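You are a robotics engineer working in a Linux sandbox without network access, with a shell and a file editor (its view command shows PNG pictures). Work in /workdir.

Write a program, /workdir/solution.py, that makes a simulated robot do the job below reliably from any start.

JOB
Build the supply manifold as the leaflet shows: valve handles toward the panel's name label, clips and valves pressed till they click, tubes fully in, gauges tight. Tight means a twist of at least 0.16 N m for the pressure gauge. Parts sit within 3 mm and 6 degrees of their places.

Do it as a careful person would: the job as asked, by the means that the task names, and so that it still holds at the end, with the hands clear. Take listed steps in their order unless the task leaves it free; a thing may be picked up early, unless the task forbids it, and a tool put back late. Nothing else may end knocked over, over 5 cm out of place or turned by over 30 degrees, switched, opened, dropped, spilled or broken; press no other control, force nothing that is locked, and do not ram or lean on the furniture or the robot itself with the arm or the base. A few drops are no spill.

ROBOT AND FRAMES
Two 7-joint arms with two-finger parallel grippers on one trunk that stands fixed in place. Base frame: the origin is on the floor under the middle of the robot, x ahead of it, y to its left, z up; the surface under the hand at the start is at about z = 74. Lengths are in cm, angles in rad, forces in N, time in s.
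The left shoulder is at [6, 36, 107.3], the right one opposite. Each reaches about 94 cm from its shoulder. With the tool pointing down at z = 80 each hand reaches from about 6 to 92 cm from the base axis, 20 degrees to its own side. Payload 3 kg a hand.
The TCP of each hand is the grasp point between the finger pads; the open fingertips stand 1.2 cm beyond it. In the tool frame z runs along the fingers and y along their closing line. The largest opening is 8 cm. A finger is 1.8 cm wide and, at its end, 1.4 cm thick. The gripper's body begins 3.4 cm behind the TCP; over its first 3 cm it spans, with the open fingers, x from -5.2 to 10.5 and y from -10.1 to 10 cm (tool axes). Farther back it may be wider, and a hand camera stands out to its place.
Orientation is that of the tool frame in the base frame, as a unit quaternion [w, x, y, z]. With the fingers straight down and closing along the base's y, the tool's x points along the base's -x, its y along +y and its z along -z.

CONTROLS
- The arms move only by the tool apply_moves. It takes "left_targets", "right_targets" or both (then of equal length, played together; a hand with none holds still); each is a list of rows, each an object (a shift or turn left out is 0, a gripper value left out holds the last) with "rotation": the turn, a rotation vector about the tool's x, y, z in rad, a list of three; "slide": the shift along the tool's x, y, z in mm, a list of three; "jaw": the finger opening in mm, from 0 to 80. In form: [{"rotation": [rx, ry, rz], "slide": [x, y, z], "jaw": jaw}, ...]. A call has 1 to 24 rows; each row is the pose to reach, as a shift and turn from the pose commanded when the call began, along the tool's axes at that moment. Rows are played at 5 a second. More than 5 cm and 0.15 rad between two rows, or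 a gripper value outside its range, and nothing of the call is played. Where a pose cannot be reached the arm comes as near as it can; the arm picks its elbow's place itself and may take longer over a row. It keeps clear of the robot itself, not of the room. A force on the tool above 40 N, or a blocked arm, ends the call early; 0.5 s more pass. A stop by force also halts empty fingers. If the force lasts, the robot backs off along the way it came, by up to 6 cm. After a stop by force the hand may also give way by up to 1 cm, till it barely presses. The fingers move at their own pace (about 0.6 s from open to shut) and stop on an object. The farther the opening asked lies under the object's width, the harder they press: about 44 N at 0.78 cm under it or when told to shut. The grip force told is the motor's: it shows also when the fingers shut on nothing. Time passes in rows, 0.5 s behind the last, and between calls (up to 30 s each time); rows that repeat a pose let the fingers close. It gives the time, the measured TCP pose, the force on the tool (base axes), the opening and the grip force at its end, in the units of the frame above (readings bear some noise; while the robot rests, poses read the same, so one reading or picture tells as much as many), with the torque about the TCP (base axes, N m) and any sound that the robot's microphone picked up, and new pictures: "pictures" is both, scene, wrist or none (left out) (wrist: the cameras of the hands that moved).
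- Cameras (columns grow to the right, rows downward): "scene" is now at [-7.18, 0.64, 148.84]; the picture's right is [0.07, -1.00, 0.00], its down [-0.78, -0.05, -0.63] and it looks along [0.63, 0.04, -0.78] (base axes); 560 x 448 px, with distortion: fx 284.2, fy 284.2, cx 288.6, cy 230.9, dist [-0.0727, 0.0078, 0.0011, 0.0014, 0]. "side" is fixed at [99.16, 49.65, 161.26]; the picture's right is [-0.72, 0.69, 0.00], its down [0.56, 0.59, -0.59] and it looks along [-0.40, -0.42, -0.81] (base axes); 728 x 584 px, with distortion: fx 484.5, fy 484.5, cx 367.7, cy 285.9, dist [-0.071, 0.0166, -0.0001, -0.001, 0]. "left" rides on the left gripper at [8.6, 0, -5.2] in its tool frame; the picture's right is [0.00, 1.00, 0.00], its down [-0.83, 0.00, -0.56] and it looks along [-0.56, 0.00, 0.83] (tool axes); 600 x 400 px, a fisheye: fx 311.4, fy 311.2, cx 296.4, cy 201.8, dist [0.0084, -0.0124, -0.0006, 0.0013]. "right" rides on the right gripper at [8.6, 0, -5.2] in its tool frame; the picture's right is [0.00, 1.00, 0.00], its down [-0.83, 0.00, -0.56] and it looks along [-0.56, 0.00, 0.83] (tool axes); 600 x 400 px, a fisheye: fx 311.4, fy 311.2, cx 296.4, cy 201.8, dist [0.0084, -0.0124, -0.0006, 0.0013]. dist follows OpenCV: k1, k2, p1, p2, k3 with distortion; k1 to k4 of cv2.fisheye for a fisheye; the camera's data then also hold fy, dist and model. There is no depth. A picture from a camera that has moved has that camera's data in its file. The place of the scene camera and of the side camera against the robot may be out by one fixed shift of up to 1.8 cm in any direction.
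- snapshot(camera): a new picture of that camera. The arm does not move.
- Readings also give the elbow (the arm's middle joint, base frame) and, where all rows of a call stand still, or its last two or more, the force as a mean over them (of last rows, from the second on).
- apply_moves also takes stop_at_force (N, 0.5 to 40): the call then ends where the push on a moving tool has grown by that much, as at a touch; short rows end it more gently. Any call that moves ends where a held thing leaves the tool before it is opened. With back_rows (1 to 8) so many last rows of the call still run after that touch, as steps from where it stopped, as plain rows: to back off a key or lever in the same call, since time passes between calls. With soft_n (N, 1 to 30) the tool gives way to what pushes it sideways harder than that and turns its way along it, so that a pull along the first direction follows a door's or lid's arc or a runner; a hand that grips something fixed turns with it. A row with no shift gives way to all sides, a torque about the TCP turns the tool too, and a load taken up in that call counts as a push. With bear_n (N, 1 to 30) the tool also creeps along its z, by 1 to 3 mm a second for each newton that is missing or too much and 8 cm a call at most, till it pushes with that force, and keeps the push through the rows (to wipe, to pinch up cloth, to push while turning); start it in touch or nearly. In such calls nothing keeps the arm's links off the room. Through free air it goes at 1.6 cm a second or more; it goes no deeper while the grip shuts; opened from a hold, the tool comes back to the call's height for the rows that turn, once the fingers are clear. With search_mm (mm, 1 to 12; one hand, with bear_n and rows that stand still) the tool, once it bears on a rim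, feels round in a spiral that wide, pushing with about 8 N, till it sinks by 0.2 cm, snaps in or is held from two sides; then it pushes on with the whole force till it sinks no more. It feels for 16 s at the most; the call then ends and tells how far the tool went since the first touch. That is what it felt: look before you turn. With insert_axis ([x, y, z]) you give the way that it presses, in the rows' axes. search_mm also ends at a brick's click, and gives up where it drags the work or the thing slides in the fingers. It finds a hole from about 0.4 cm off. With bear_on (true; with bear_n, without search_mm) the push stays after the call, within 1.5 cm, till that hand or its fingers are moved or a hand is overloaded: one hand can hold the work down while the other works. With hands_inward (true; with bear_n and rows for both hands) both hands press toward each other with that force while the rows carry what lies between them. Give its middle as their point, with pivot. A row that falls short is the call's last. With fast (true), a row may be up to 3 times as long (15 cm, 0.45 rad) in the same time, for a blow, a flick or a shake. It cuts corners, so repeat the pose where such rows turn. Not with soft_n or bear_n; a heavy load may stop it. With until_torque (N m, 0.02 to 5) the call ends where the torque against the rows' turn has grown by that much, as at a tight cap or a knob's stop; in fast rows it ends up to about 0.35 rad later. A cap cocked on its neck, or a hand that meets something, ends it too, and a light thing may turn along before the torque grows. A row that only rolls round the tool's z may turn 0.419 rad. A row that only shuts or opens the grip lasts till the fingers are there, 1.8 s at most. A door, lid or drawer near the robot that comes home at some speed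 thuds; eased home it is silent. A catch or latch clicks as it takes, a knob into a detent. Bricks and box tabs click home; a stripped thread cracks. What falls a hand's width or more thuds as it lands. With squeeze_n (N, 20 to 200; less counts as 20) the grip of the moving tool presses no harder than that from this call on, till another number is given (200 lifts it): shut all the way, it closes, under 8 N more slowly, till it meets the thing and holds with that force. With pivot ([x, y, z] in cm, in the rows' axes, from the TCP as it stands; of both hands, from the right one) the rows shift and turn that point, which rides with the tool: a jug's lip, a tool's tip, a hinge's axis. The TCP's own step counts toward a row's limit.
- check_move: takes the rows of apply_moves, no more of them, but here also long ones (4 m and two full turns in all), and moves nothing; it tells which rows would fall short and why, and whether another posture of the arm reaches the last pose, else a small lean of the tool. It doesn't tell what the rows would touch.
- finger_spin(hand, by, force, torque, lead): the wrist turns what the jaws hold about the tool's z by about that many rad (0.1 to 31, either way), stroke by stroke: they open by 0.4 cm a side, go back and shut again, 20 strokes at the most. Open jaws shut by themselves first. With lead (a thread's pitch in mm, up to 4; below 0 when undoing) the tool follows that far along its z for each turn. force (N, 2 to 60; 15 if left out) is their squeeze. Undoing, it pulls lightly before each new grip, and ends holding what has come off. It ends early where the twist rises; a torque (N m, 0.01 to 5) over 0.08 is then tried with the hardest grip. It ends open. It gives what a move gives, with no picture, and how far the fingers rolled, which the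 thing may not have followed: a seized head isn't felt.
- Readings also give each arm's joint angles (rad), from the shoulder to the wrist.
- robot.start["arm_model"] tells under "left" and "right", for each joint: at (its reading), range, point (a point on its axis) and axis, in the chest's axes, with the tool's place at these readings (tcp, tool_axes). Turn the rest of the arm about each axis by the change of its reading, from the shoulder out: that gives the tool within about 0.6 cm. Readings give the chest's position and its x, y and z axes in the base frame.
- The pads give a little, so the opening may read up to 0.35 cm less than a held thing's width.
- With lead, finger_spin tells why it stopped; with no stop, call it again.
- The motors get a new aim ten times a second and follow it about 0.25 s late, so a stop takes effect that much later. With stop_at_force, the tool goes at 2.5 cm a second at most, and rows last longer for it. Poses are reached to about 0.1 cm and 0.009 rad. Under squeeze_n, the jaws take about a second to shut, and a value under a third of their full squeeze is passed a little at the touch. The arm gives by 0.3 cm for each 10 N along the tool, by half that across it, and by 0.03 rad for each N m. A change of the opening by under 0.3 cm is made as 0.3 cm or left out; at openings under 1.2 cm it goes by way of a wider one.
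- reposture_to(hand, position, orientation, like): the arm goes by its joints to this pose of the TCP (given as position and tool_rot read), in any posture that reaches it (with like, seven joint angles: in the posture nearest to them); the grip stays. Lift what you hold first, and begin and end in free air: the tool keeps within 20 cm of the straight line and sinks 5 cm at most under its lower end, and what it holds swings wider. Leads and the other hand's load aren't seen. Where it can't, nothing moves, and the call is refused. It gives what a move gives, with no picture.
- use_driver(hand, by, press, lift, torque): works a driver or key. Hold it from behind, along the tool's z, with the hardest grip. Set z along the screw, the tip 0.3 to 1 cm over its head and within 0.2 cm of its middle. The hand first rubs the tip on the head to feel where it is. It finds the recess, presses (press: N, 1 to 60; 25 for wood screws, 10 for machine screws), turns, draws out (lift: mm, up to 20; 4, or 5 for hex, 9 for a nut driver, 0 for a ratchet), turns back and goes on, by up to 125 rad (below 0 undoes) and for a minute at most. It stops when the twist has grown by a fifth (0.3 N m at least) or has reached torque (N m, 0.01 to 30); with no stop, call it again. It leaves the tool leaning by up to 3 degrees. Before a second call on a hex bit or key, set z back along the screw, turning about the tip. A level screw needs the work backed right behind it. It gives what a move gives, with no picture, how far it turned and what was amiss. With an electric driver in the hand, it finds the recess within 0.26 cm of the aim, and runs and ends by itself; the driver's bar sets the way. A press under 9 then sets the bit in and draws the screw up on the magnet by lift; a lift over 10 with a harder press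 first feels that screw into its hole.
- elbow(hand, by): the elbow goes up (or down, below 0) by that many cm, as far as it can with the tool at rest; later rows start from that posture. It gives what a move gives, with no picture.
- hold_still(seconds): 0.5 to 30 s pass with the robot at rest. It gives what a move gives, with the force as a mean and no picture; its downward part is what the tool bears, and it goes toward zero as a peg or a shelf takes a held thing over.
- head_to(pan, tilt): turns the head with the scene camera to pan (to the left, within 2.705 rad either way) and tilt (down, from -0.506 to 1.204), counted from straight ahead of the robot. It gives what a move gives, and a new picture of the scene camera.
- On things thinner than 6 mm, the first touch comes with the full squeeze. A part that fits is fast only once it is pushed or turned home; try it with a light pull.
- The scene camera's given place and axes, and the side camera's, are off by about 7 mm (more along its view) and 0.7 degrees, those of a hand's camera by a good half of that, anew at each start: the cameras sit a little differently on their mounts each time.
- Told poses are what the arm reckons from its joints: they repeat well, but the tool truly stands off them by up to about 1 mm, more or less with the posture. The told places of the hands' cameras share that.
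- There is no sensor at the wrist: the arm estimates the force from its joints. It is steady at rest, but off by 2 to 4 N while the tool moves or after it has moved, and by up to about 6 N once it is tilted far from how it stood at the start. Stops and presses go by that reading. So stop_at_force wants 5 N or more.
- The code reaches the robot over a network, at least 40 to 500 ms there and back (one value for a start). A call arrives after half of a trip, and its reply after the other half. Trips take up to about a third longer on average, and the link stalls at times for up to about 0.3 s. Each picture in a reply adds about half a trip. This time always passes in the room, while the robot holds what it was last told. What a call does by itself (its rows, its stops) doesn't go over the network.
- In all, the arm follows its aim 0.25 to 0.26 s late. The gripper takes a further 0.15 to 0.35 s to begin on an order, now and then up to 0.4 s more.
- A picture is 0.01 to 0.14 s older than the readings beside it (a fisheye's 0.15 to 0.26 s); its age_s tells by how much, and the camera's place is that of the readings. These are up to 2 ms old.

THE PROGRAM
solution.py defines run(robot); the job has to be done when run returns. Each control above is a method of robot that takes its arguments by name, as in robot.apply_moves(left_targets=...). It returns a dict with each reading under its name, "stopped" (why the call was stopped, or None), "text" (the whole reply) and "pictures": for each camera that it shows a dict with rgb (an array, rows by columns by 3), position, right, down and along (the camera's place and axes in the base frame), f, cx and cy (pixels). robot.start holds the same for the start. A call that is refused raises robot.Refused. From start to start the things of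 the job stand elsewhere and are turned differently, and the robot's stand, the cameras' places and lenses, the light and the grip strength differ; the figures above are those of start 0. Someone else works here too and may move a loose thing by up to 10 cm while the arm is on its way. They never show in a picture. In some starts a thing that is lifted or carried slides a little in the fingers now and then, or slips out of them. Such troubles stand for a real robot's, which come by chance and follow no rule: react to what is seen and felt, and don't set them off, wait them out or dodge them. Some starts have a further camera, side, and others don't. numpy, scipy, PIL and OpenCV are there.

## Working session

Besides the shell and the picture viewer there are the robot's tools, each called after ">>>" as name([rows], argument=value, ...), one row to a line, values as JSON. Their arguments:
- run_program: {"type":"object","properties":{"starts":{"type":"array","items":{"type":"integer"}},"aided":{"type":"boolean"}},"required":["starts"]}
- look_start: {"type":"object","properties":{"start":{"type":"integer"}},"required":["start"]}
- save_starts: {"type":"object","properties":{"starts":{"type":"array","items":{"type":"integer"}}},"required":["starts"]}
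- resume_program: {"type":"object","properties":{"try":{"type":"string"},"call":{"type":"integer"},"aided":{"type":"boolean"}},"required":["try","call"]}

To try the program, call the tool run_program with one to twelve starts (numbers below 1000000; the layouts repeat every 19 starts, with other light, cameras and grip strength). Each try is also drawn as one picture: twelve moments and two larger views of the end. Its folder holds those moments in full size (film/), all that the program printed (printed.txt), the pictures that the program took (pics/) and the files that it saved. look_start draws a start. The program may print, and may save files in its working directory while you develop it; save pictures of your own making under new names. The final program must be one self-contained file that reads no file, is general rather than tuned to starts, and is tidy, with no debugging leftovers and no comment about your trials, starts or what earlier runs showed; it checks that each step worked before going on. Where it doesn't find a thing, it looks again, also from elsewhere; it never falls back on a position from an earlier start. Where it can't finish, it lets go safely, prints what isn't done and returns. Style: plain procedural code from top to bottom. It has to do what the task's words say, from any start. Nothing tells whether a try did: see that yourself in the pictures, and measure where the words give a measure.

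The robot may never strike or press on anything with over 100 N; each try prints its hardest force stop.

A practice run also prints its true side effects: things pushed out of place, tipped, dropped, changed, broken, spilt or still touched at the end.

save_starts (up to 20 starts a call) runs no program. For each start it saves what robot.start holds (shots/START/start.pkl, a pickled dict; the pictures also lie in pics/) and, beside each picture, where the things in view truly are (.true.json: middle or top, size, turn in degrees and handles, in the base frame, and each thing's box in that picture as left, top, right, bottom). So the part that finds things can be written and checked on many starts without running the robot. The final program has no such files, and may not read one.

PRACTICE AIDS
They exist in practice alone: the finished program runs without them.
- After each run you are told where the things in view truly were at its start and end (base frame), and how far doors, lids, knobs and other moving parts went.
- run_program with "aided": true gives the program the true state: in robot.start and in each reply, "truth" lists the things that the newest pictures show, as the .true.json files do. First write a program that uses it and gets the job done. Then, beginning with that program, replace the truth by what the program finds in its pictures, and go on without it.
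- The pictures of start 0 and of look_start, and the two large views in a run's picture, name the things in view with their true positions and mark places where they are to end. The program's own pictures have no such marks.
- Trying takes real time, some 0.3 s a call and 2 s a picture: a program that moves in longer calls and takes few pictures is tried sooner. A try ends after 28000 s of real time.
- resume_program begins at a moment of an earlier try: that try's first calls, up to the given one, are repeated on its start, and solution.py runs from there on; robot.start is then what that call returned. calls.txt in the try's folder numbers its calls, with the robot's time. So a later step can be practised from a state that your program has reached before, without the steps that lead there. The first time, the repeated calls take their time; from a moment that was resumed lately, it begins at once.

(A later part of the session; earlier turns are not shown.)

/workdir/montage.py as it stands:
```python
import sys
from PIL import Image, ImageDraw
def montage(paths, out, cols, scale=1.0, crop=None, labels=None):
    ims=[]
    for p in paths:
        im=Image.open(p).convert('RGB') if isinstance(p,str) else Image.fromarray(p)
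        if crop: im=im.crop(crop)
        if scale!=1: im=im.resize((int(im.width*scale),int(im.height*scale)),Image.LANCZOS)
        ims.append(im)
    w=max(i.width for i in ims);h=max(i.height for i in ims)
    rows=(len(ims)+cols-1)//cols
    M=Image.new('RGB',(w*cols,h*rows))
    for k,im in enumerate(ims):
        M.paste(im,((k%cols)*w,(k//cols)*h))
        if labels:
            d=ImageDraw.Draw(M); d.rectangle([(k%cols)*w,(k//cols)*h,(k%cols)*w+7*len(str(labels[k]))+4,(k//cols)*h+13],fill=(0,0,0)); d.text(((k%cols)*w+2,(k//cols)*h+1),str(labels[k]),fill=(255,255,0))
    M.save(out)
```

```bash
cd /workdir && cat src/f_find.py src/x_dev.py
```

```text
# ---------------------------------------------------------------- finding things

def find_table(view):
    """Finds the green table top in a picture from the head; there are walls at its left and behind it."""
    xs, ys = np.meshgrid(np.arange(15, 150.0), np.arange(-115, 115.0), indexing="ij")
    spots = project(view, np.stack([xs, ys, np.full_like(xs, TABLE)], -1))
    red, green, _ = np.moveaxis(sample(cv2.blur(view.light, (3, 3)), *spots), -1, 0)
    patches = ndimage.label(ndimage.binary_opening((sample(view.shares[..., 0], *spots) > 90) & (green > 1.15 * red)))[0]
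    top = (patches > 0) & (np.bincount(patches.ravel())[patches] > 400)
    if top.sum() < 3000:
        raise Setback("the table is not in sight")
    state.front, state.back = xs[top.sum(1) > 20][0, 0], xs[top].max()
    state.right, state.left = ys[0, top.sum(0) > 20][[0, -1]]
    state.middle = (state.left + state.right) / 2
    state.table = np.array([box(((state.front + state.back) / 2, state.middle, TABLE - 1),
                                (state.back - state.front, state.left - state.right, 2), "green")], SOLID)


def find_leaflet(view):
    """Finds the white leaflet, which leans back on its stand, in a picture from the head."""
    rim = np.array([(0, side, height) for side in (-21, 21) for height in np.linspace(2, 28, 8)]
                   + [(0, side, height) for side in np.linspace(-19, 19, 10) for height in (0, 30)])
    inward = np.where(np.abs(rim[:, 1:2]) > 20, -np.sign(rim[:, 1:2]) * Y, np.sign(15 - rim[:, 2:]) * Z)
    white = cv2.GaussianBlur(view.shares[..., COLOURS.index("white")], (0, 0), 1)
    spots = shift(*np.meshgrid(np.arange(state.front + 20, state.back - 10), state.middle + np.arange(-40, 41)), TABLE)
    found = []
    for yaw in turn(Z, np.linspace(-0.5, 0.5, 21)):
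        poses = spots.reshape(-1, 4, 4) @ yaw @ turn(Y, LEAN)
        inner, outer = (sample(white, *project(view, place(poses, rim + way * inward))).mean(1) for way in (1, -1.5))
        found.append(((inner - outer).max(), poses[(inner - outer).argmax()]))
    contrast, where = max(found, key=lambda entry: entry[0])
    return [new_thing("leaflet", None, where)] if contrast > 60 else []


VOXEL = 0.4
SIGHTS = [Z] + [(turn(Z, step * math.pi / 3 + lean) @ turn(Y, lean))[:3, 2] for lean in (0.4, 0.7) for step in range(6)]


def evidence(views):
    """For a grid of places over the table, how often the views show each material there."""
    corner = np.array([state.front - 3, state.right, TABLE + VOXEL / 2])
    counts = (155, int((state.left - state.right) / VOXEL), 23)
    grid = (corner + VOXEL * np.stack(np.indices(counts), -1)).astype(np.float32).reshape(-1, counts[2], 3)
    shares = np.zeros((len(grid), counts[2], len(COLOURS)), np.float32)
    for view in views:
        distance = norm(grid[:, 5] - camera_pose(view)[:3, 3])
        near = np.nonzero((distance < 58) & (sample(view.valid, *project(view, grid[:, 5].reshape(counts[:2] + (3,)))).ravel() > 0))[0]
        for part in np.array_split(near, 3) if len(near) > 2 else ():
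            weight = (30 / np.maximum(distance[part], 25)).astype(np.float32) ** 2
            shares[part] += sample(view.shares, *project(view, grid[part])) * weight[:, None, None]
    seen = shares.sum(2) / 255
    shares = np.moveaxis(shares / (255 * (seen + 0.1)[..., None]), -1, 0).reshape(-1, *counts)
    return SimpleNamespace(corner=corner, shares=np.ascontiguousarray(shares), seen=seen.reshape(counts))


def flat_guesses(volume, kind):
    """Poses at which a wooden slab's rim stands out from the green table, the likeliest first."""
    half = shape_of(kind, None)["solids"]["half"][0]
    green, wood = volume.shares[:2, :, :, int(2 * half[2] / VOXEL)]
    offsets = VOXEL * np.stack(np.mgrid[-55:56, -55:56], -1)
    yaws, scores = turn(Z, np.arange(0, math.pi, 0.04)), []
    for yaw in yaws:
        beyond = (np.abs(offsets @ yaw[:2, :2]) - half[:2]).max(-1)
        kernel = -np.sign(beyond) * (np.abs(beyond) < 1.5)
        scores.append(cv2.filter2D(wood - green, -1, kernel / np.abs(kernel).sum()))
    best, scores = np.argmax(scores, 0), np.max(scores, 0)
    peaks = np.argwhere((scores == ndimage.maximum_filter(scores, 9)) & (scores > 0.15))
    for cell in sorted(map(tuple, peaks), key=lambda cell: -scores[cell]):
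        for flip in ROUND[::12]:
            yield shift(*volume.corner[:2] + VOXEL * np.array(cell), TABLE) @ yaws[best[cell]] @ flip, scores[cell]


def resting_poses(kind):
    """The ways that a thing may stand or lie on the table, on a board or across its edge."""
    lying, levels = turn(X, math.pi / 2), (0, BOARD / 2, BOARD)
    turns = {"header": turn(X, np.array([0, 0.5, -0.5, math.pi / 2, -math.pi / 2])),
             "clip": [np.eye(4), turn(X, 0.3), turn(Y, 0.5), turn(Y, math.pi / 2)],
             "gauge": [np.eye(4), turn(X, math.pi), lying, turn(X, 1.0)],
             "valve": [np.eye(4), *turn(Y, math.pi / 2) @ turn(Z, np.array([0.5, 0.1, -0.4, -1.0, -1.57]))],
             "tube": [np.eye(4), lying]}[kind]
    lowest = [place(turned, shape_of(kind, "red")["dense"])[:, 2].min() for turned in turns]
    return [moved(turned, (TABLE + level - low) * Z) for turned, low in zip(turns, lowest) for level in levels]


@functools.lru_cache(None)
def signatures(kind, colour):
    """For each resting pose and each material: places round the thing, and the evidence to expect there."""
    shape, chance, found = shape_of(kind, colour), np.random.default_rng(0), []
    for rest in resting_poses(kind):
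        solids, marks = placed(rest, shape["solids"]), {}
        for material in set(solids["colour"]) - {len(COLOURS) - 1}:
            points = surface(solids[solids["colour"] == material], 2 * shape["spacing"])
            points = points[(points[:, 2] > TABLE) & (points[:, 2] < TABLE + 8.5)]
            if len(points):
                points = chance.choice(points, 96) + chance.normal(0, [0.7, 0.7, 0.4], (96, 3)) * shape["spacing"] * 4
                points[:, 2] = TABLE + VOXEL * (np.clip((points[:, 2] - TABLE) // VOXEL, 0, 22) + 0.5)
                first = [cast(solids, points + 40 * sight, np.tile(-sight, (96, 1)))[1] for sight in SIGHTS]
                expected = np.mean([(index >= 0) & (solids["colour"][index] == material) for index in first], 0)
                if expected.std() > 0.08:
                    marks[material] = points, expected.astype(np.float32)
        found.append((rest, marks))
    return found


def agreement(observed, expected):
    """Concordance of each row with the expected values: 1 when alike, 0 when unrelated."""
    mean = observed.mean(1)
    spread = (observed * observed).mean(1) - mean ** 2 + expected.var() + (mean - expected.mean()) ** 2
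    return 2 * (observed @ (expected - expected.mean())) / len(expected) / spread


def guesses(volume, kind, colour, taken):
    """Poses at which the evidence looks like the thing, the likeliest first; `taken` marks places to pass over."""
    size = shape_of(kind, colour)["size"]
    stride = 1 if size < 8 else 2
    yaws = turn(Z, np.linspace(0, 2 * math.pi, math.ceil(6.3 * size), endpoint=False))
    counts = volume.seen.shape
    poses, scores = [], []
    for rest, marks in signatures(kind, colour):
        level = min(int((rest[2, 3] - TABLE) / VOXEL), 22)
        filled = volume.shares[list(marks), :, :, level].sum(0)
        cells = stride * np.argwhere(((filled > 0.45) & ~taken[:, :, level])[::stride, ::stride])
        starts = (cells @ [counts[1] * counts[2], counts[2]])[:, None]
        for yaw in yaws if len(cells) else ():
            score = 0
            for material, (points, expected) in marks.items():
                steps = np.rint((place(yaw, points) - volume.corner * Z) / VOXEL).astype(int)
                steps = steps @ [counts[1] * counts[2], counts[2], 1]
                score = score + agreement(volume.shares[material].take(starts + steps, mode="clip"), expected) / len(marks)
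            best = np.argsort(-score)[:60]
            poses.append(moved(yaw @ rest, np.pad(volume.corner[:2] + VOXEL * cells[best], ((0, 0), (0, 1)))))
            scores.append(score[best])
    if not poses:
        return
    poses, scores = np.concatenate(poses), np.concatenate(scores)
    order = np.argsort(-scores)[:(scores > 0.2).sum()]
    poses, scores = poses[order], scores[order]
    while len(poses):
        yield poses[0], scores[0]
        near = np.nonzero(norm(poses[:, :3, 3] - poses[0, :3, 3]) < max(1.6, size / 4))[0]
        alike = np.einsum("nij,sij->ns", poses[near, :3, :3], (poses[0] @ SYMMETRIES[kind])[:, :3, :3]).max(1) > 2.6
        poses, scores = np.delete(poses, near[alike], 0), np.delete(scores, near[alike])


def best_views(views, thing, count):
    """The nearest views that have the thing in sight."""
    points = place(thing.pose, thing.points[::7])
    worth = [in_sight(view, points).mean() / norm(view.told[:3, 3] - thing.pose[:3, 3]) for view in views]
    return [views[index] for index in np.argsort(worth)[::-1][:count] if worth[index] > 0]


def neighbours(thing, things, reach=12):
    return [other for other in things
            if other is not thing and norm(other.pose[:3, 3] - thing.pose[:3, 3]) < thing.size + other.size + reach]


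def overlap(thing, other):
    """How deep two things reach into each other."""
    if norm(other.pose[:3, 3] - thing.pose[:3, 3]) > thing.size + other.size:
        return 0.0
    points = np.concatenate([thing.points, thing.solids["pose"][:, :3, 3]])
    return -distance_to(placed(other.pose, other.solids), place(thing.pose, points)).min()


def flat_prior(thing):
    """The prior of a panel or a board: it lies flat on the table."""
    flat = shift(*thing.pose[:2, 3], TABLE) @ turn(Z, math.atan2(thing.pose[1, 0], thing.pose[0, 0]))
    return prior(thing, flat, flat, [3, 3, 0.02, 0.001, 0.001, 0.2])


def swing_to(axis, goal):
    """The least turn that takes an axis to a direction."""
    across = np.cross(axis, goal)
    return spin(unit(across) * math.atan2(norm(across), axis @ goal))


def levelled(thing, where):
    """The turn nearest to `where` in which a part rests on level ground."""
    turned = pose(rotation=where[:3, :3])
    axis = turned[:3, 2] if thing.kind in ("valve", "tube", "gauge") else turned[:3, np.abs(turned[2, :3]).argmax()]
    if abs(axis[2]) > 0.75 or thing.kind in ("clip", "header"):
        return swing_to(axis, np.sign(axis[2]) * Z) @ turned
    return turned if thing.kind == "gauge" else swing_to(axis, unit(axis * [1, 1, 0])) @ turned


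def resting_prior(thing, give=0.5):
    """The prior of a loose part; where the ground under it is level, it rests squarely on that."""
    points, centre = place(thing.pose, thing.dense), thing.pose[:3, 3]
    under = floor_map()[cells_of(points)]
    leaning = any(other.kind in PARTS and overlap(thing, other) > -0.15 for other in neighbours(thing, state.things, 0))
    if leaning or under[norm(points[:, :2] - centre[:2]) < 0.5].min() < under.max() - 0.05 and not on_peg(thing):
        lifted = moved(thing.pose, Z * np.clip((under - points[:, 2]).max() - 0.1, 0, 0.3))
        return prior(thing, lifted, shift(*centre), [give, give, 0.2] + [0.15] * 3)
    turned, ground = levelled(thing, thing.pose), TABLE + BOARD if on_peg(thing) else under.max()
    body = thing.dense[thing.dense[:, 1] > -1.4] if thing.kind == "valve" else thing.dense
    flat = moved(turned, np.append(centre[:2], ground - place(turned, body)[:, 2].min()))
    if thing.kind in ("valve", "tube", "gauge") and abs(flat[2, 2]) < 0.75:
        return prior(thing, flat, frame(flat[:3, 3], Z, flat[:3, 2]), [give, give, 0.04, 0.3, 0.02, 0.2])
    return prior(thing, flat, shift(*flat[:3, 3]), [give, give, 0.02, 0.004, 0.004, 0.2])


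def on_peg(thing):
    upright = thing.kind in ("valve", "tube", "gauge") and abs(thing.pose[2, 2]) > 0.95
    return upright and any(norm(peg - thing.pose[:2, 3]) < 0.6 for peg in state.pegs)


def floor_map():
    """The height of what the parts lie on."""
    return height_map([thing for thing in state.things if thing.kind in PARTS and not thing.mounted])


def mark_pegs():
    """Enters the boards' pegs in the ground; the parts that stand on them tell which way round a board lies."""
    standing = [thing.pose[:2, 3] for thing in state.things if thing.kind == "tube"]
    for board in (thing for thing in state.things if thing.kind == "board" and standing):
        ways = [place(board.pose, PEGS * [across, along, 1])[:, :2] for across in (1, -1) for along in (1, -1)]
        state.pegs += list(max(ways, key=lambda pegs: (cdist(pegs, standing) < 0.8).sum()))
    for peg in state.pegs:
        points = surface(np.array([rod((*peg, TABLE + BOARD), 0.65, 2 * PEG)], SOLID), CELL / 2)
        np.maximum.at(state.ground, cells_of(points), points[:, 2].astype(np.float32))


def settle(views, thing, reaches):
    """Fits one thing to the views and notes how well they bear it out."""
    views = best_views(views, thing, 8)
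    nudges = [view.nudge for view in views]
    flat = [flat_prior(thing)] if thing.kind in ("panel", "board") else []
    thing.support, thing.border = support(refine(views, [thing], neighbours(thing, state.things), reaches, flat))
    for view, nudge in zip(views, nudges):
        view.nudge = nudge


def occupied(volume):
    """The voxels that known things fill."""
    taken = np.zeros(volume.seen.shape, bool)
    for thing in state.things:
        cells = np.rint((place(thing.pose, thing.dense) - volume.corner) / VOXEL).astype(int)
        taken[tuple(cells[((cells >= 0) & (cells < taken.shape)).all(1)].T)] = True
    return ndimage.binary_fill_holes(ndimage.binary_dilation(taken)) | cloth(volume)[..., None]


def cloth(volume):
    """Where the red rag lies: red that is broader than any part."""
    red = (volume.shares[COLOURS.index("red"), :, :, 1:6].mean(2) > 0.4).astype(np.uint8)
    return cv2.dilate(cv2.erode(cv2.morphologyEx(red, cv2.MORPH_CLOSE, disc(2)), disc(8)), disc(15)) > 0


def find(volume, views, kind, wanted):
    """Adds things of a kind to the known things; `wanted` tells how many at most of each colour."""
    reaches = (7, 5, 3, 3, 2) if kind in PARTS else (14, 10, 7, 4, 3)
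    taken, tried = occupied(volume), []
    for colour, count in wanted.items():
        offered = guesses(volume, kind, colour, taken) if kind in PARTS else flat_guesses(volume, kind)
        for where, score in itertools.islice(offered, 12 + 8 * count):
            sure = pick_apart([thing for thing in tried if thing.support > SURE and thing.colour == colour], wanted)
            if len(sure) == count and score < 0.85 * min(other.score for other in sure):
                break
            thing = new_thing(kind, colour, where)
            settle(views, thing, reaches)
            thing.score = score
            if thing.support > LIKELY and all(overlap(thing, other) < 0.5 for other in state.things):
                tried.append(thing)
    state.things += pick_apart(tried, wanted)


SURE, LIKELY = 0.55, 0.35


def pick_apart(things, wanted):
    """The best borne out of the things that do not claim the same place."""
    kept = []
    for thing in sorted(things, key=lambda thing: -thing.support - 0.3 * thing.score):
        if (sum(other.colour == thing.colour for other in kept) < wanted[thing.colour]
                and all(overlap(thing, other) < 0.4 for other in kept)):
            kept.append(thing)
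    return kept
# ---- dev helpers
import pickle, time
CAMERA = frame((8.6, 0, -5.2), (-0.563, 0, 0.8265), Y)
LOG=[]
def dev_init(robot):
    state.robot, state.reply = robot, robot.start
    state.model = {arm: read_arm_model(arm) for arm in ARMS}
    state.holds = {}; state.things=[]
    state.ground = np.full(CELLS, TABLE, np.float32)
    state.shots=[]
def truth(name,k=0):
    t=[t for t in state.robot.start['truth'] if name in t['name']][k]
    return np.array(t['centre']), math.radians(t['yaw'])
def rough_world(top=82.6):
    c,_=truth('panel')
    xs=CORNER[0]+CELL*np.arange(CELLS[0])
    state.ground[:]=top
    ys=CORNER[1]+CELL*np.arange(CELLS[1])
    x0=max(t['centre'][0] for t in state.robot.start['truth'] if 'header' in t['name'] or 'panel' in t['name'])+12
    state.ground[:,np.abs(ys-c[1])<26]=np.clip(TABLE+(xs-x0)*1.8,top,104)[:,None]
def view_pose(target,dist,az,tilt):
    R=turn(Z,az)@turn(Y,0.598-tilt)@DOWN
    C=R@CAMERA
    return moved(R,np.array(target,float)-C[:3,2]*dist-C[:3,3])
def shot(arm,tag=None):
    r=state.robot.snapshot(camera=arm)
    p=r['pictures'][arm]
    p={k:v for k,v in p.items() if k!='rgb'}; state.shots.append(dict(p,arm=arm,tag=tag,tool={a:tool_pose(a) for a in ARMS},q={a:joints(a) for a in ARMS},opening={a:opening(a) for a in ARMS}))
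def dev_look(arm,target,dist,az,tilt,tag=None):
    T=view_pose(target,dist,az,tilt)
    if room_around(obstacles(),T[None],carried_points(arm))[0]<0.3 or posture(arm,T[None])[1][0]<0.05:
        print('skip',arm,tag,az); return
    try:
        travel(arm,T); shot(arm,tag)
    except Setback as e: print(e,arm,target,dist,az,tilt)
def dev_save():
    pickle.dump(state.shots,open('shots.pkl','wb'))
_command=command
def command(control,**a):
    r=_command(control,**a)
    with open('log.txt','a') as f:
        arms=[k for k in ARMS if k+'_targets' in a or a.get('hand')==k]
        extra=[l for l in r['text'].split('\n') if not any(l.startswith(k) for k in ('left_','right_','clock','chest','head','left joints allow','right joints allow'))]
        opts={k:v for k,v in a.items() if 'targets' not in k}
        for arm in arms or ['left']:
            rows=a.get(arm+'_targets')
            last='' if not rows else f"{len(rows)} rows to {np.round(rows[-1]['slide'],1)} {np.round(rows[-1]['rotation'],2)} jaw {rows[-1].get('jaw')}"
            f.write(f"{r['clock']:.1f} {control} {arm} {last} {opts} -> p={r[arm+'_position']} F={r.get(arm+'_mean force',r[arm+'_wrist_force'])} M={r[arm+'_wrist_torque']} o={opening(arm)} g={r[arm+'_gripper_force']} | {' / '.join(extra)}\n")
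    return r
```

```bash
cd /workdir && cat t14.py allplan.sh det.py e4.py lib.py
```

```text
from det import *
def world(n):
    if not hasattr(state,'model'):
        st=pickle.load(open('shots/3/start.pkl','rb')); state.reply=st; state.model={a:read_arm_model(a) for a in ARMS}
    reset(); f=sorted(glob.glob(f'/workdir/runs/{RUNS[n]}/pics/*_scene.png'))[-1]
    v=new_view('scene',load_pic(f),None); state.gain['scene']=white_balance([v.rgb]); read_colours(v); find_table(v)
    nud,th,state.mount=pickle.load(open(f'det/{n}.pkl','rb')); state.things=[new_thing(*t[:3]) for t in th]; state.holds={}
    state.ground=np.full(CELLS,TABLE,np.float32); state.ground[:,CORNER[1]+CELL*np.arange(CELLS[1])>state.left-1]=200
    state.pegs=[]; mark_pegs()
    for t in state.things:
        if t.kind in PARTS: t.pose=resting_prior(t)[1]
def steps():
    out=[('header',c,shift(0,ROW[c],4.13)) for c in ROW]
    out+=[('clip',None,shift(e*SADDLE,ROW[c],6.23)) for c in ROW for e in (-1,1)]
    out+=[('gauge',None,shift(NIPPLE,ROW[c],8.1)) for c in ROW]
    for c in ROW: out+=[('valve',c,shift(u,ROW[c],9.0)) for u in STUBS[::-1]]+[('tube',c,shift(u,ROW[c],13.7)) for u in STUBS]
    return out
if __name__=='__main__':
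    for k in PARTS:
        t=time.time(); g=grasps_for(k); print(k,len(g.poses),mountable(k).sum(),round(time.time()-t,1),end='; ')
    print()
    for n in map(int,sys.argv[1:]):
        world(n); panel=[t for t in state.things if t.kind=='panel'][0]; t0=time.time(); out=[]
        for kind,col,seat in steps():
          for k in range(5):
            c=[t for t in state.things if t.kind==kind and t.colour==col and not t.mounted]
            p=plan_step(c,panel.pose@seat)
            if np.isfinite(p.cost):
                t=p.thing; lean=math.degrees(math.acos(-(t.pose@p.grasp)[2,2]))
                if p.cost>3: out.append(f"{t.kind[0]}{p.arm[0].upper()}{p.cost:.0f}/{lean:.0f}"+(f"h{p.way.room:.1f}" if p.way else '')+('' if p.mounting else f">({p.goal[0,3]:.0f},{p.goal[1,3]:.0f})"))
                t.pose=p.goal; t.mounted=p.mounting
                if p.mounting: break
            else:
                t=c[0]; a=access(t,t.pose); out.append(f"{kind}:FAIL(pick {[round(x.min(),1) for x in a.values()]} {np.round(t.pose[:3,3])})")
                t.pose=panel.pose@seat; t.mounted=True; break
        print(n,f'{time.time()-t0:.0f}s',' '.join(out),flush=True)
export OMP_NUM_THREADS=1 OPENBLAS_NUM_THREADS=1; (python3 t14.py 0 1 2 3 4 5 6 7 8 9 > a.txt 2>&1 & python3 t14.py 10 11 12 13 14 15 16 17 18 >b.txt 2>&1; wait); cat a.txt; tail -n+2 b.txt
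from lib import *
def detect(n):
    views=open_run(n); t=time.time()
    state.things=find_leaflet(state.scene)
    vol=evidence(views)
    find(vol,views,'panel',{None:1}); panel=state.things[-1]
    refine(views,[panel],(),(10,8,6,4,3),[flat_prior(panel)],True)
    leaf=state.things[0]; leaf.score=1; leaf.support,leaf.border=support(refine(best_views(views,leaf,10),[leaf],[panel],(16,12,8,5,3)))
    vol=evidence(views)
    for kind,w in (('board',{None:2}),('header',dict(red=1,blue=1)),('tube',dict(red=3,blue=3)),('gauge',{None:2}),('valve',dict(red=3,blue=3)),('clip',{None:4})):
        find(vol,views,kind,w)
    refine(views,state.things[1:],state.things[:1],(3,2),[flat_prior(t) for t in state.things if t.kind in('board','panel')],True)
    pickle.dump(([v.nudge for v in views],[(x.kind,x.colour,x.pose,x.score,x.support) for x in state.things],state.mount),open(f'det/{n}.pkl','wb'))
    return time.time()-t
def loaded(n):
    views=open_run(n); nud,th,state.mount=pickle.load(open(f'det/{n}.pkl','rb'))
    for v,k in zip(views,nud): v.nudge=k
    state.things=[]
    for k,c,p,sc,su in th:
        t=new_thing(k,c,p); t.score,t.support=sc,su; state.things.append(t)
    return views
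def report(n):
    nud,th,mount=pickle.load(open(f'det/{n}.pkl','rb')); out=[]; worst=0
    for t in truth_of(n):
        kind=[k for k in SHAPES if k in t['name']][0]; col=t['name'].split()[0]; col=col if col in ROW else None
        off={'panel':(0,0,3.35),'header':(0,0,1.15),'valve':(0,-0.65,0)}.get(kind,(0,0,0))
        c=[x for x in th if x[0]==kind and x[1]==col]
        if not c: out.append('MISSING '+t['name']); continue
        d=[place(x[2],[off])[0]-t['centre'] for x in c]; k=np.argmin(norm(np.array(d))); tilt=math.degrees(math.acos(np.clip(c[k][2][2,2],-1,1)))
        dt=min(abs(tilt-t['tilt']),abs(180-tilt-t['tilt']) if kind in('valve','clip','tube') else 999)
        if norm(d[k])>0.3 or dt>4: out.append(f"{t['name']} {np.round(d[k],1)} tilt {tilt:.0f}/{t['tilt']}")
        else: worst=max(worst,norm(d[k]))
    low=' '.join(f'{x[0]}:{x[4]:.2f}' for x in th if x[4]<0.6)
    leaf=th[0][2]
    print(n,len(th),f'w{worst:.2f} leaf z{leaf[2,3]-74:.1f}',low,'|',' ; '.join(out))
if __name__=='__main__':
    for n in map(int,sys.argv[1:]): detect(n)
def run(robot):
    dev_init(robot)
    state.mount={k:np.eye(4) for k in ('left','right','scene')}; state.gain={}
    state.ground[:]=83; state.ground[int((64-10)/CELL):]=103
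    for arm in ARMS:
        T=tool_pose(arm); glide(arm,moved(T,Z*max(0,108-T[2,3])),4.0)
    for arm in ARMS: travel(arm,rest_pose(arm),jaw=8)
    v=new_view('scene',robot.snapshot(camera='scene')['pictures']['scene'],None); state.gain['scene']=white_balance([v.rgb]); read_colours(v); find_table(v)
    fx,cy=state.front,state.middle
    xs=CORNER[0]+CELL*np.arange(CELLS[0]); ys=CORNER[1]+CELL*np.arange(CELLS[1])
    state.ground[:]=82.6
    state.ground[:,np.abs(ys-cy)<30]=np.clip(TABLE+(xs-fx-38)*2.0,82.6,104)[:,None]
    state.ground[:,ys>state.left-1]=200
    print(fx,cy,state.left)
    for arm in ARMS:
        s=SIDE[arm]
        for x,y,az,d,t in ((26,30,0,42,0.35),(30,4,-0.4,42,0.45)):
            dev_look(arm,(fx+x,cy+s*y,76),d,az*s,t,'high')
        for az in (0.9,-0.2,-1.5,-2.8):
            dev_look(arm,(fx+21,cy+3*s,76),30,az*s,0.5,'panel')
        for az in (-3.0,-2.0,-1.0,0,1.0):
            dev_look(arm,(fx+22,cy+s*34,76),32,az*s,0.55,'ring')
        for dx,dy in ((36,30),(22,44),(8,34),(16,20)):
            dev_look(arm,(fx+dx,cy+s*dy,76),29,0,0.3 if dx>30 else 0.15,'top')
        if CLOSE:
            names=[t for t in robot.start['truth'] if t['centre'][1]*s>cy*s+12]
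            done=set()
            for t in names:
                key=(t['name'],t['tilt']>45)
                if key in done: continue
                done.add(key)
                for az in (-2.6,-1.0,0.7):
                    dev_look(arm,np.array(t['centre']),19,az*s,0.55,'close')
        travel(arm,rest_pose(arm))
    dev_save()
    if abs(fx-41.5)<1:
        arm='left'; travel(arm,shift(fx+20,cy+5,95)@DOWN)
        row=lambda x,y,z:[{'rotation':[0,0,0],'slide':[x*k/3,y*k/3,z*k/3]} for k in (1,2,3,3)]
        p=tool_pose(arm)[:3,3].copy(); out=[]
        for d in [(0,0,20),(0,0,10),(0,0,10)]+[(0.4,0,0)]*4+[(-0.4,0,0)]*4+[(0,0.4,0)]*4+[(0,0,10),(0,0,-10),(0,0,-10),(0,0,10),(0,0,10)]:
            command('apply_moves',left_targets=row(*d)); p+=np.array(d)*[-0.1,0.1,-0.1]
            out.append(f"{d} {np.round(tool_pose(arm)[:3,3]-p,2)} {np.round(turn_vector(tool_pose(arm)@inverse(DOWN)),3)}")
        open('servo.txt','w').write('\n'.join(out))
"""dev: loads the solution's parts into this module"""
import glob as _g, os as _o
for _f in sorted(_g.glob('/workdir/src/[a-w]_*.py')):
    exec(compile(open(_f).read(),_f,'exec'))
import json,pickle,glob,time,sys
from PIL import Image
from montage import montage
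def load_pic(path):
    d=json.load(open(path[:-4]+'.json')); d['rgb']=np.array(Image.open(path).convert('RGB')); d['path']=path
    return d
def truth_of(n):
    for cam in ('scene','side','left','right'):
        p=f'/workdir/shots/{n%19}/pics/000_{cam}.true.json'
        if _o.path.exists(p):
            t=json.load(open(p))['things']
            if len(t)>=16: return t
    return json.load(open(f'/workdir/shots/{n%19}/pics/000_scene.true.json'))['things']
PAL=np.array([(40,140,60),(235,205,160),(255,170,0),(255,0,255),(255,0,0),(0,60,255),(0,0,0),(255,255,255),(128,128,128)],float)
def reset():
    state.mount={k:np.eye(4) for k in ('left','right','scene')}; state.gain={}
    state.table=np.array([box((80,0,73),(90,150,2),'green')],SOLID)
TOLD=frame((8.68,0,-5.11),(-0.563,0,0.8265),Y)
def run_views(run):
    """views of a run that saved shots.pkl"""
    d=f'/workdir/runs/{run}'
    S=pickle.load(open(d+'/shots.pkl','rb'))
    fs=[f for f in sorted(glob.glob(d+'/pics/*.png')) if ('left' in f or 'right' in f) and '/000_' not in f]
    pics=[load_pic(f) for f in fs]; views=[]
    for s in S:
        p=min(pics,key=lambda p:norm(np.subtract(p['position'],s['position']))+norm(np.subtract(p['along'],s['along']))) if 'rgb' not in s else s
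        hands=np.concatenate([hand_solids(s['tool'][a],s['opening'][a],a==s['arm']) for a in ARMS])
        v=new_view(s['arm'],p,hands); v.tag=s.get('tag'); v.meta=s; views.append(v)
    for a in ARMS:
        if any(v.camera==a for v in views): state.gain[a]=white_balance([v.rgb for v in views if v.camera==a])
    for v in views: read_colours(v)
    return views
def truth_things(n,tilt=2):
    out=[]
    for t in truth_of(n):
        c=np.array(t['centre']);R=turn(Z,math.radians(t['yaw']));name=t['name'];col=name.split()[0]
        if t['tilt']>tilt: continue
        if 'panel' in name: out.append(new_thing('panel',None,shift(c[0],c[1],74)@R))
        elif 'header' in name: out.append(new_thing('header',col,shift(c[0],c[1],c[2]-1.12)@R))
        elif 'tube' in name: out.append(new_thing('tube',col,shift(*c)@R))
        elif 'clip' in name: out.append(new_thing('clip',None,shift(*c)@R))
        elif 'gauge' in name: out.append(new_thing('gauge',None,shift(*c)@R))
        elif 'valve' in name: out.append(new_thing('valve',col,shift(*c)@R@shift(y=0.65)))
    return out
def overlay(view,things,others=(),scale=2,crop=None,flip=True,reach=2):
    solids,firsts=scenery([*things,*others]); e=expected_edges(view,things,solids,firsts)
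    im=np.sqrt(view.light).clip(0,255).astype(np.uint8); im[view.valid==0]=im[view.valid==0]//2+np.array([0,0,40],np.uint8)
    im=cv2.resize(im,None,fx=scale,fy=scale,interpolation=cv2.INTER_CUBIC)
    if len(e.points):
        find_edges(e,reach); c,r=project(view,e.points)
        for x,y,o,k in zip(c,r,e.offsets,e.clear):
            col=(255,0,255) if k<0.15 else (0,255,0) if abs(o)<0.8 else (255,255,0) if o>0 else (0,255,255)
            cv2.circle(im,(int(((x+0.5)*scale-0.5)*16),int(((y+0.5)*scale-0.5)*16)),14,col,-1,cv2.LINE_AA,4)
    if crop is not None:
        c,r=project(view,np.array([crop[0]])); h=crop[1]*scale
        im=cv2.getRectSubPix(im,(2*h,2*h),(float(c[0]*scale),float(r[0]*scale)))
    return im[::-1,::-1].copy() if flip else im
def show_pose(T): 
    return f"{np.round(T[:3,3],2)} yaw {math.degrees(math.atan2(T[1,0],T[0,0])):.1f} tilt {math.degrees(math.acos(min(1,T[2,2]))):.1f}"
RUNS={**{n:f'013_start{n}' for n in (3,7,8)},**{n:f'014_start{n}' for n in (0,1,2,4,5,6,9,10,11,12,13,14)},**{n:f'015_start{n}' for n in (15,16,17,18)}}
def open_run(n,close=False):
    reset(); views=run_views(RUNS[n])
    f=sorted(glob.glob(f'/workdir/runs/{RUNS[n]}/pics/*_scene.png'))[-1]
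    v=new_view('scene',load_pic(f),None); state.gain['scene']=white_balance([v.rgb]); read_colours(v); find_table(v); state.scene=v
    state.things=[]
    return [v for v in views if close or v.tag!='close']
np.set_printoptions(linewidth=220,suppress=True,legacy='1.25')
def calibrate_truth(n,views):
    """calibrates mounts on the true panel; gives the true things"""
    th=truth_things(n); panel=[t for t in th if t.kind=='panel'][0]
    refine(views,[panel],(),(12,10,8,6,4,3,3),[(panel,panel.pose,[3,3,0.1,0.003,0.003,0.2])],True)
    return th
def rectified(views,T,w,h,res=20,med=True):
    """median picture on the plane z=0 of pose T, x right, y up"""
    xs,ys=np.meshgrid(np.arange(-w*res,w*res+1)/res,-np.arange(-h*res,h*res+1)/res)
    P=place(T,np.stack([xs,ys,0*xs],-1).reshape(-1,3)).reshape(xs.shape+(3,))
    st=[]
    for v in views:
        c,r=project(v,P); ok=(sample(v.valid,c,r)>0)&(norm(P-v.told[:3,3])<45)
        im=np.sqrt(sample(v.light,c,r)); im[~ok]=np.nan
        if ok.any(): st.append(im)
    import warnings
    with warnings.catch_warnings():
        warnings.simplefilter('ignore'); im=np.nan_to_num(np.nanmedian(st,0)).clip(0,255).astype(np.uint8)
    im=im.copy()
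    for k in range(-int(w),int(w)+1):
        x=int((k+w)*res); cv2.line(im,(x,0),(x,12 if k%5==0 else 5),(255,255,0),1)
        if k%5==0: cv2.putText(im,str(k),(x-8,26),0,0.45,(255,255,0),1)
    for k in range(-int(h),int(h)+1):
        y=int((h-k)*res); cv2.line(im,(0,y),(12 if k%5==0 else 5,y),(255,255,0),1)
        if k%5==0: cv2.putText(im,str(k),(14,y+4),0,0.45,(255,255,0),1)
    return im
```

```bash
cd /workdir && sed -i 's/math.acos(-(t.pose@p.grasp)\[2,2\])/math.acos(np.clip(-(t.pose@p.grasp)[2,2],-1,1))/' t14.py && time bash allplan.sh
```

```text
header 244 168 0.2; tube 216 216 0.0; gauge 132 4 0.0; valve 2768 2746 0.5; clip 1172 518 0.1; 
0 32s hL7/0h2.0 cL5/0h1.9 vL6/16h2.4 vL6/8h2.5 vL10/16>(66,49) vL6/4h2.5 vR6/5h3.6 vR8/4h1.9 vR10/1h1.3
1 21s hR5/15 cR6/45 tL9/30>(49,48) vL5/45 vL6/18h2.2 vL6/16h2.0 vL7/16h2.1
2 18s hL4/29 hR5/15 cR3/12 vL6/16h2.0 vL6/17h3.3 vL8/6h2.5 vR8/6h1.9
3 25s cR7/0h1.9 cL9/8h1.3 vR11/16>(47,-42) vR6/5h2.5 vR6/17h2.3 vR7/5h2.3 vR6/1h2.1
4 19s hR5/15 cR6/0h1.9 cR7/0h1.9 gR6/15>(57,-42) vL6/9h2.9 vL6/6h3.6 vL7/16h1.9 vR4/0 vR6/13h3.6
5 21s cL3/8 cR9/0h1.3 tR7/0>(54,-49) vL6/8h2.9 vL8/10h4.1 vL9/6h2.0 vR6/15h3.8 vR6/19h1.7
6 24s cR10/0 tR10/0>(41,-32) cR6/0h1.9 tR9/30>(54,-38) vL7/8h2.1 vL7/0h3.5 vL7/3h3.5 vR6/18h2.3 vR7/5h2.7 vR9/32h1.3
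7 27s hL6/0>(55,-10) hR3/0 cL6/0h1.9 cR6/0 tL11/0>(54,-8) cR7/0 gL6/30h2.0 vL6/6h3.8 vL7/1h1.7 tL10/0>(55,37) vL6/2h2.1 tR4/30 vR7/17h2.5 vR7/11h3.6
8 32s cL6/0h1.9 cR6/0 tR7/15>(48,36) tR10/0>(48,-26) tL10/0>(63,36) cR11/15>(48,-60) cR7/30h2.5 vL6/17h2.2 vR8/22h2.3 vR10/15h1.3
9 40s hL8/0>(64,37) hL4/15 cR6/0 vR12/9>(58,-59) cR6/0 tR8/30>(58,36) gL5/0>(52,-10) gauge:FAIL(pick [inf, 0.8] [ 90. -47.  76.]) vL6/7h2.8 vL8/5h1.6 vR7/3h3.0 vR7/6h2.7 vR7/15h2.4
10 22s cL4/10 tL8/0>(47,41) gR5/0h2.1 vL5/1h3.3 vL6/3h2.5 vL6/3h3.6 vR6/16h1.9 vR6/18h3.4 vR9/16h1.3
11 20s cL7/0 vL6/16h1.9 vL6/17h2.2 tL10/0>(46,-16) vL6/1h2.9 vR7/3h2.7 vL7/1h2.9
12 28s vR9/4>(52,19) gL5/0h2.4 vL6/15h2.0 vL6/5h2.1 tL10/0>(61,19) vL10/45h4.0 vR6/24h3.2 vL7/4h2.5 vR7/18h2.2
13 23s hR5/15 cL3/10 gL6/15h1.8 gR5/15>(58,-12) vL6/6h3.6 vL6/10h3.3 tL10/0>(58,-12) vL7/16h1.7 vL4/15
14 20s cL3/0 cR6/0h1.9 tL7/0>(54,36) vL6/5h3.1 vL7/45h3.5 vR7/18h2.2 vR8/34h2.5 vR7/6h3.6
15 31s cR3/1 cL3/0 tL7/0>(58,4) vR6/45 vL6/2h2.8 tL10/0>(42,8) vL11/15>(50,44) vL6/4h2.5 vR7/5h3.6 tR12/0>(42,8) vL7/2h3.0 vR13/1h1.3
16 18s vL7/5h3.6 vL7/18h3.1 vL9/6h3.4 vR6/4h2.6 vR6/4h2.6 vR7/6h3.3
17 27s hL5/0 cR8/0h1.4 tR10/30>(37,-46) tR8/15>(56,-40) vL6/3h2.8 vL7/2h2.7 vL7/10h3.7 vR7/18h2.3 vR9/30h1.3
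18 24s tR6/0>(68,-25) cR7/30h2.5 vL7/45h3.6 vL9/12h1.6 vR7/3h2.9 vR7/3h2.1 vR8/1h1.8
real	4m22.726s
user	7m32.013s
sys	0m21.875s
```

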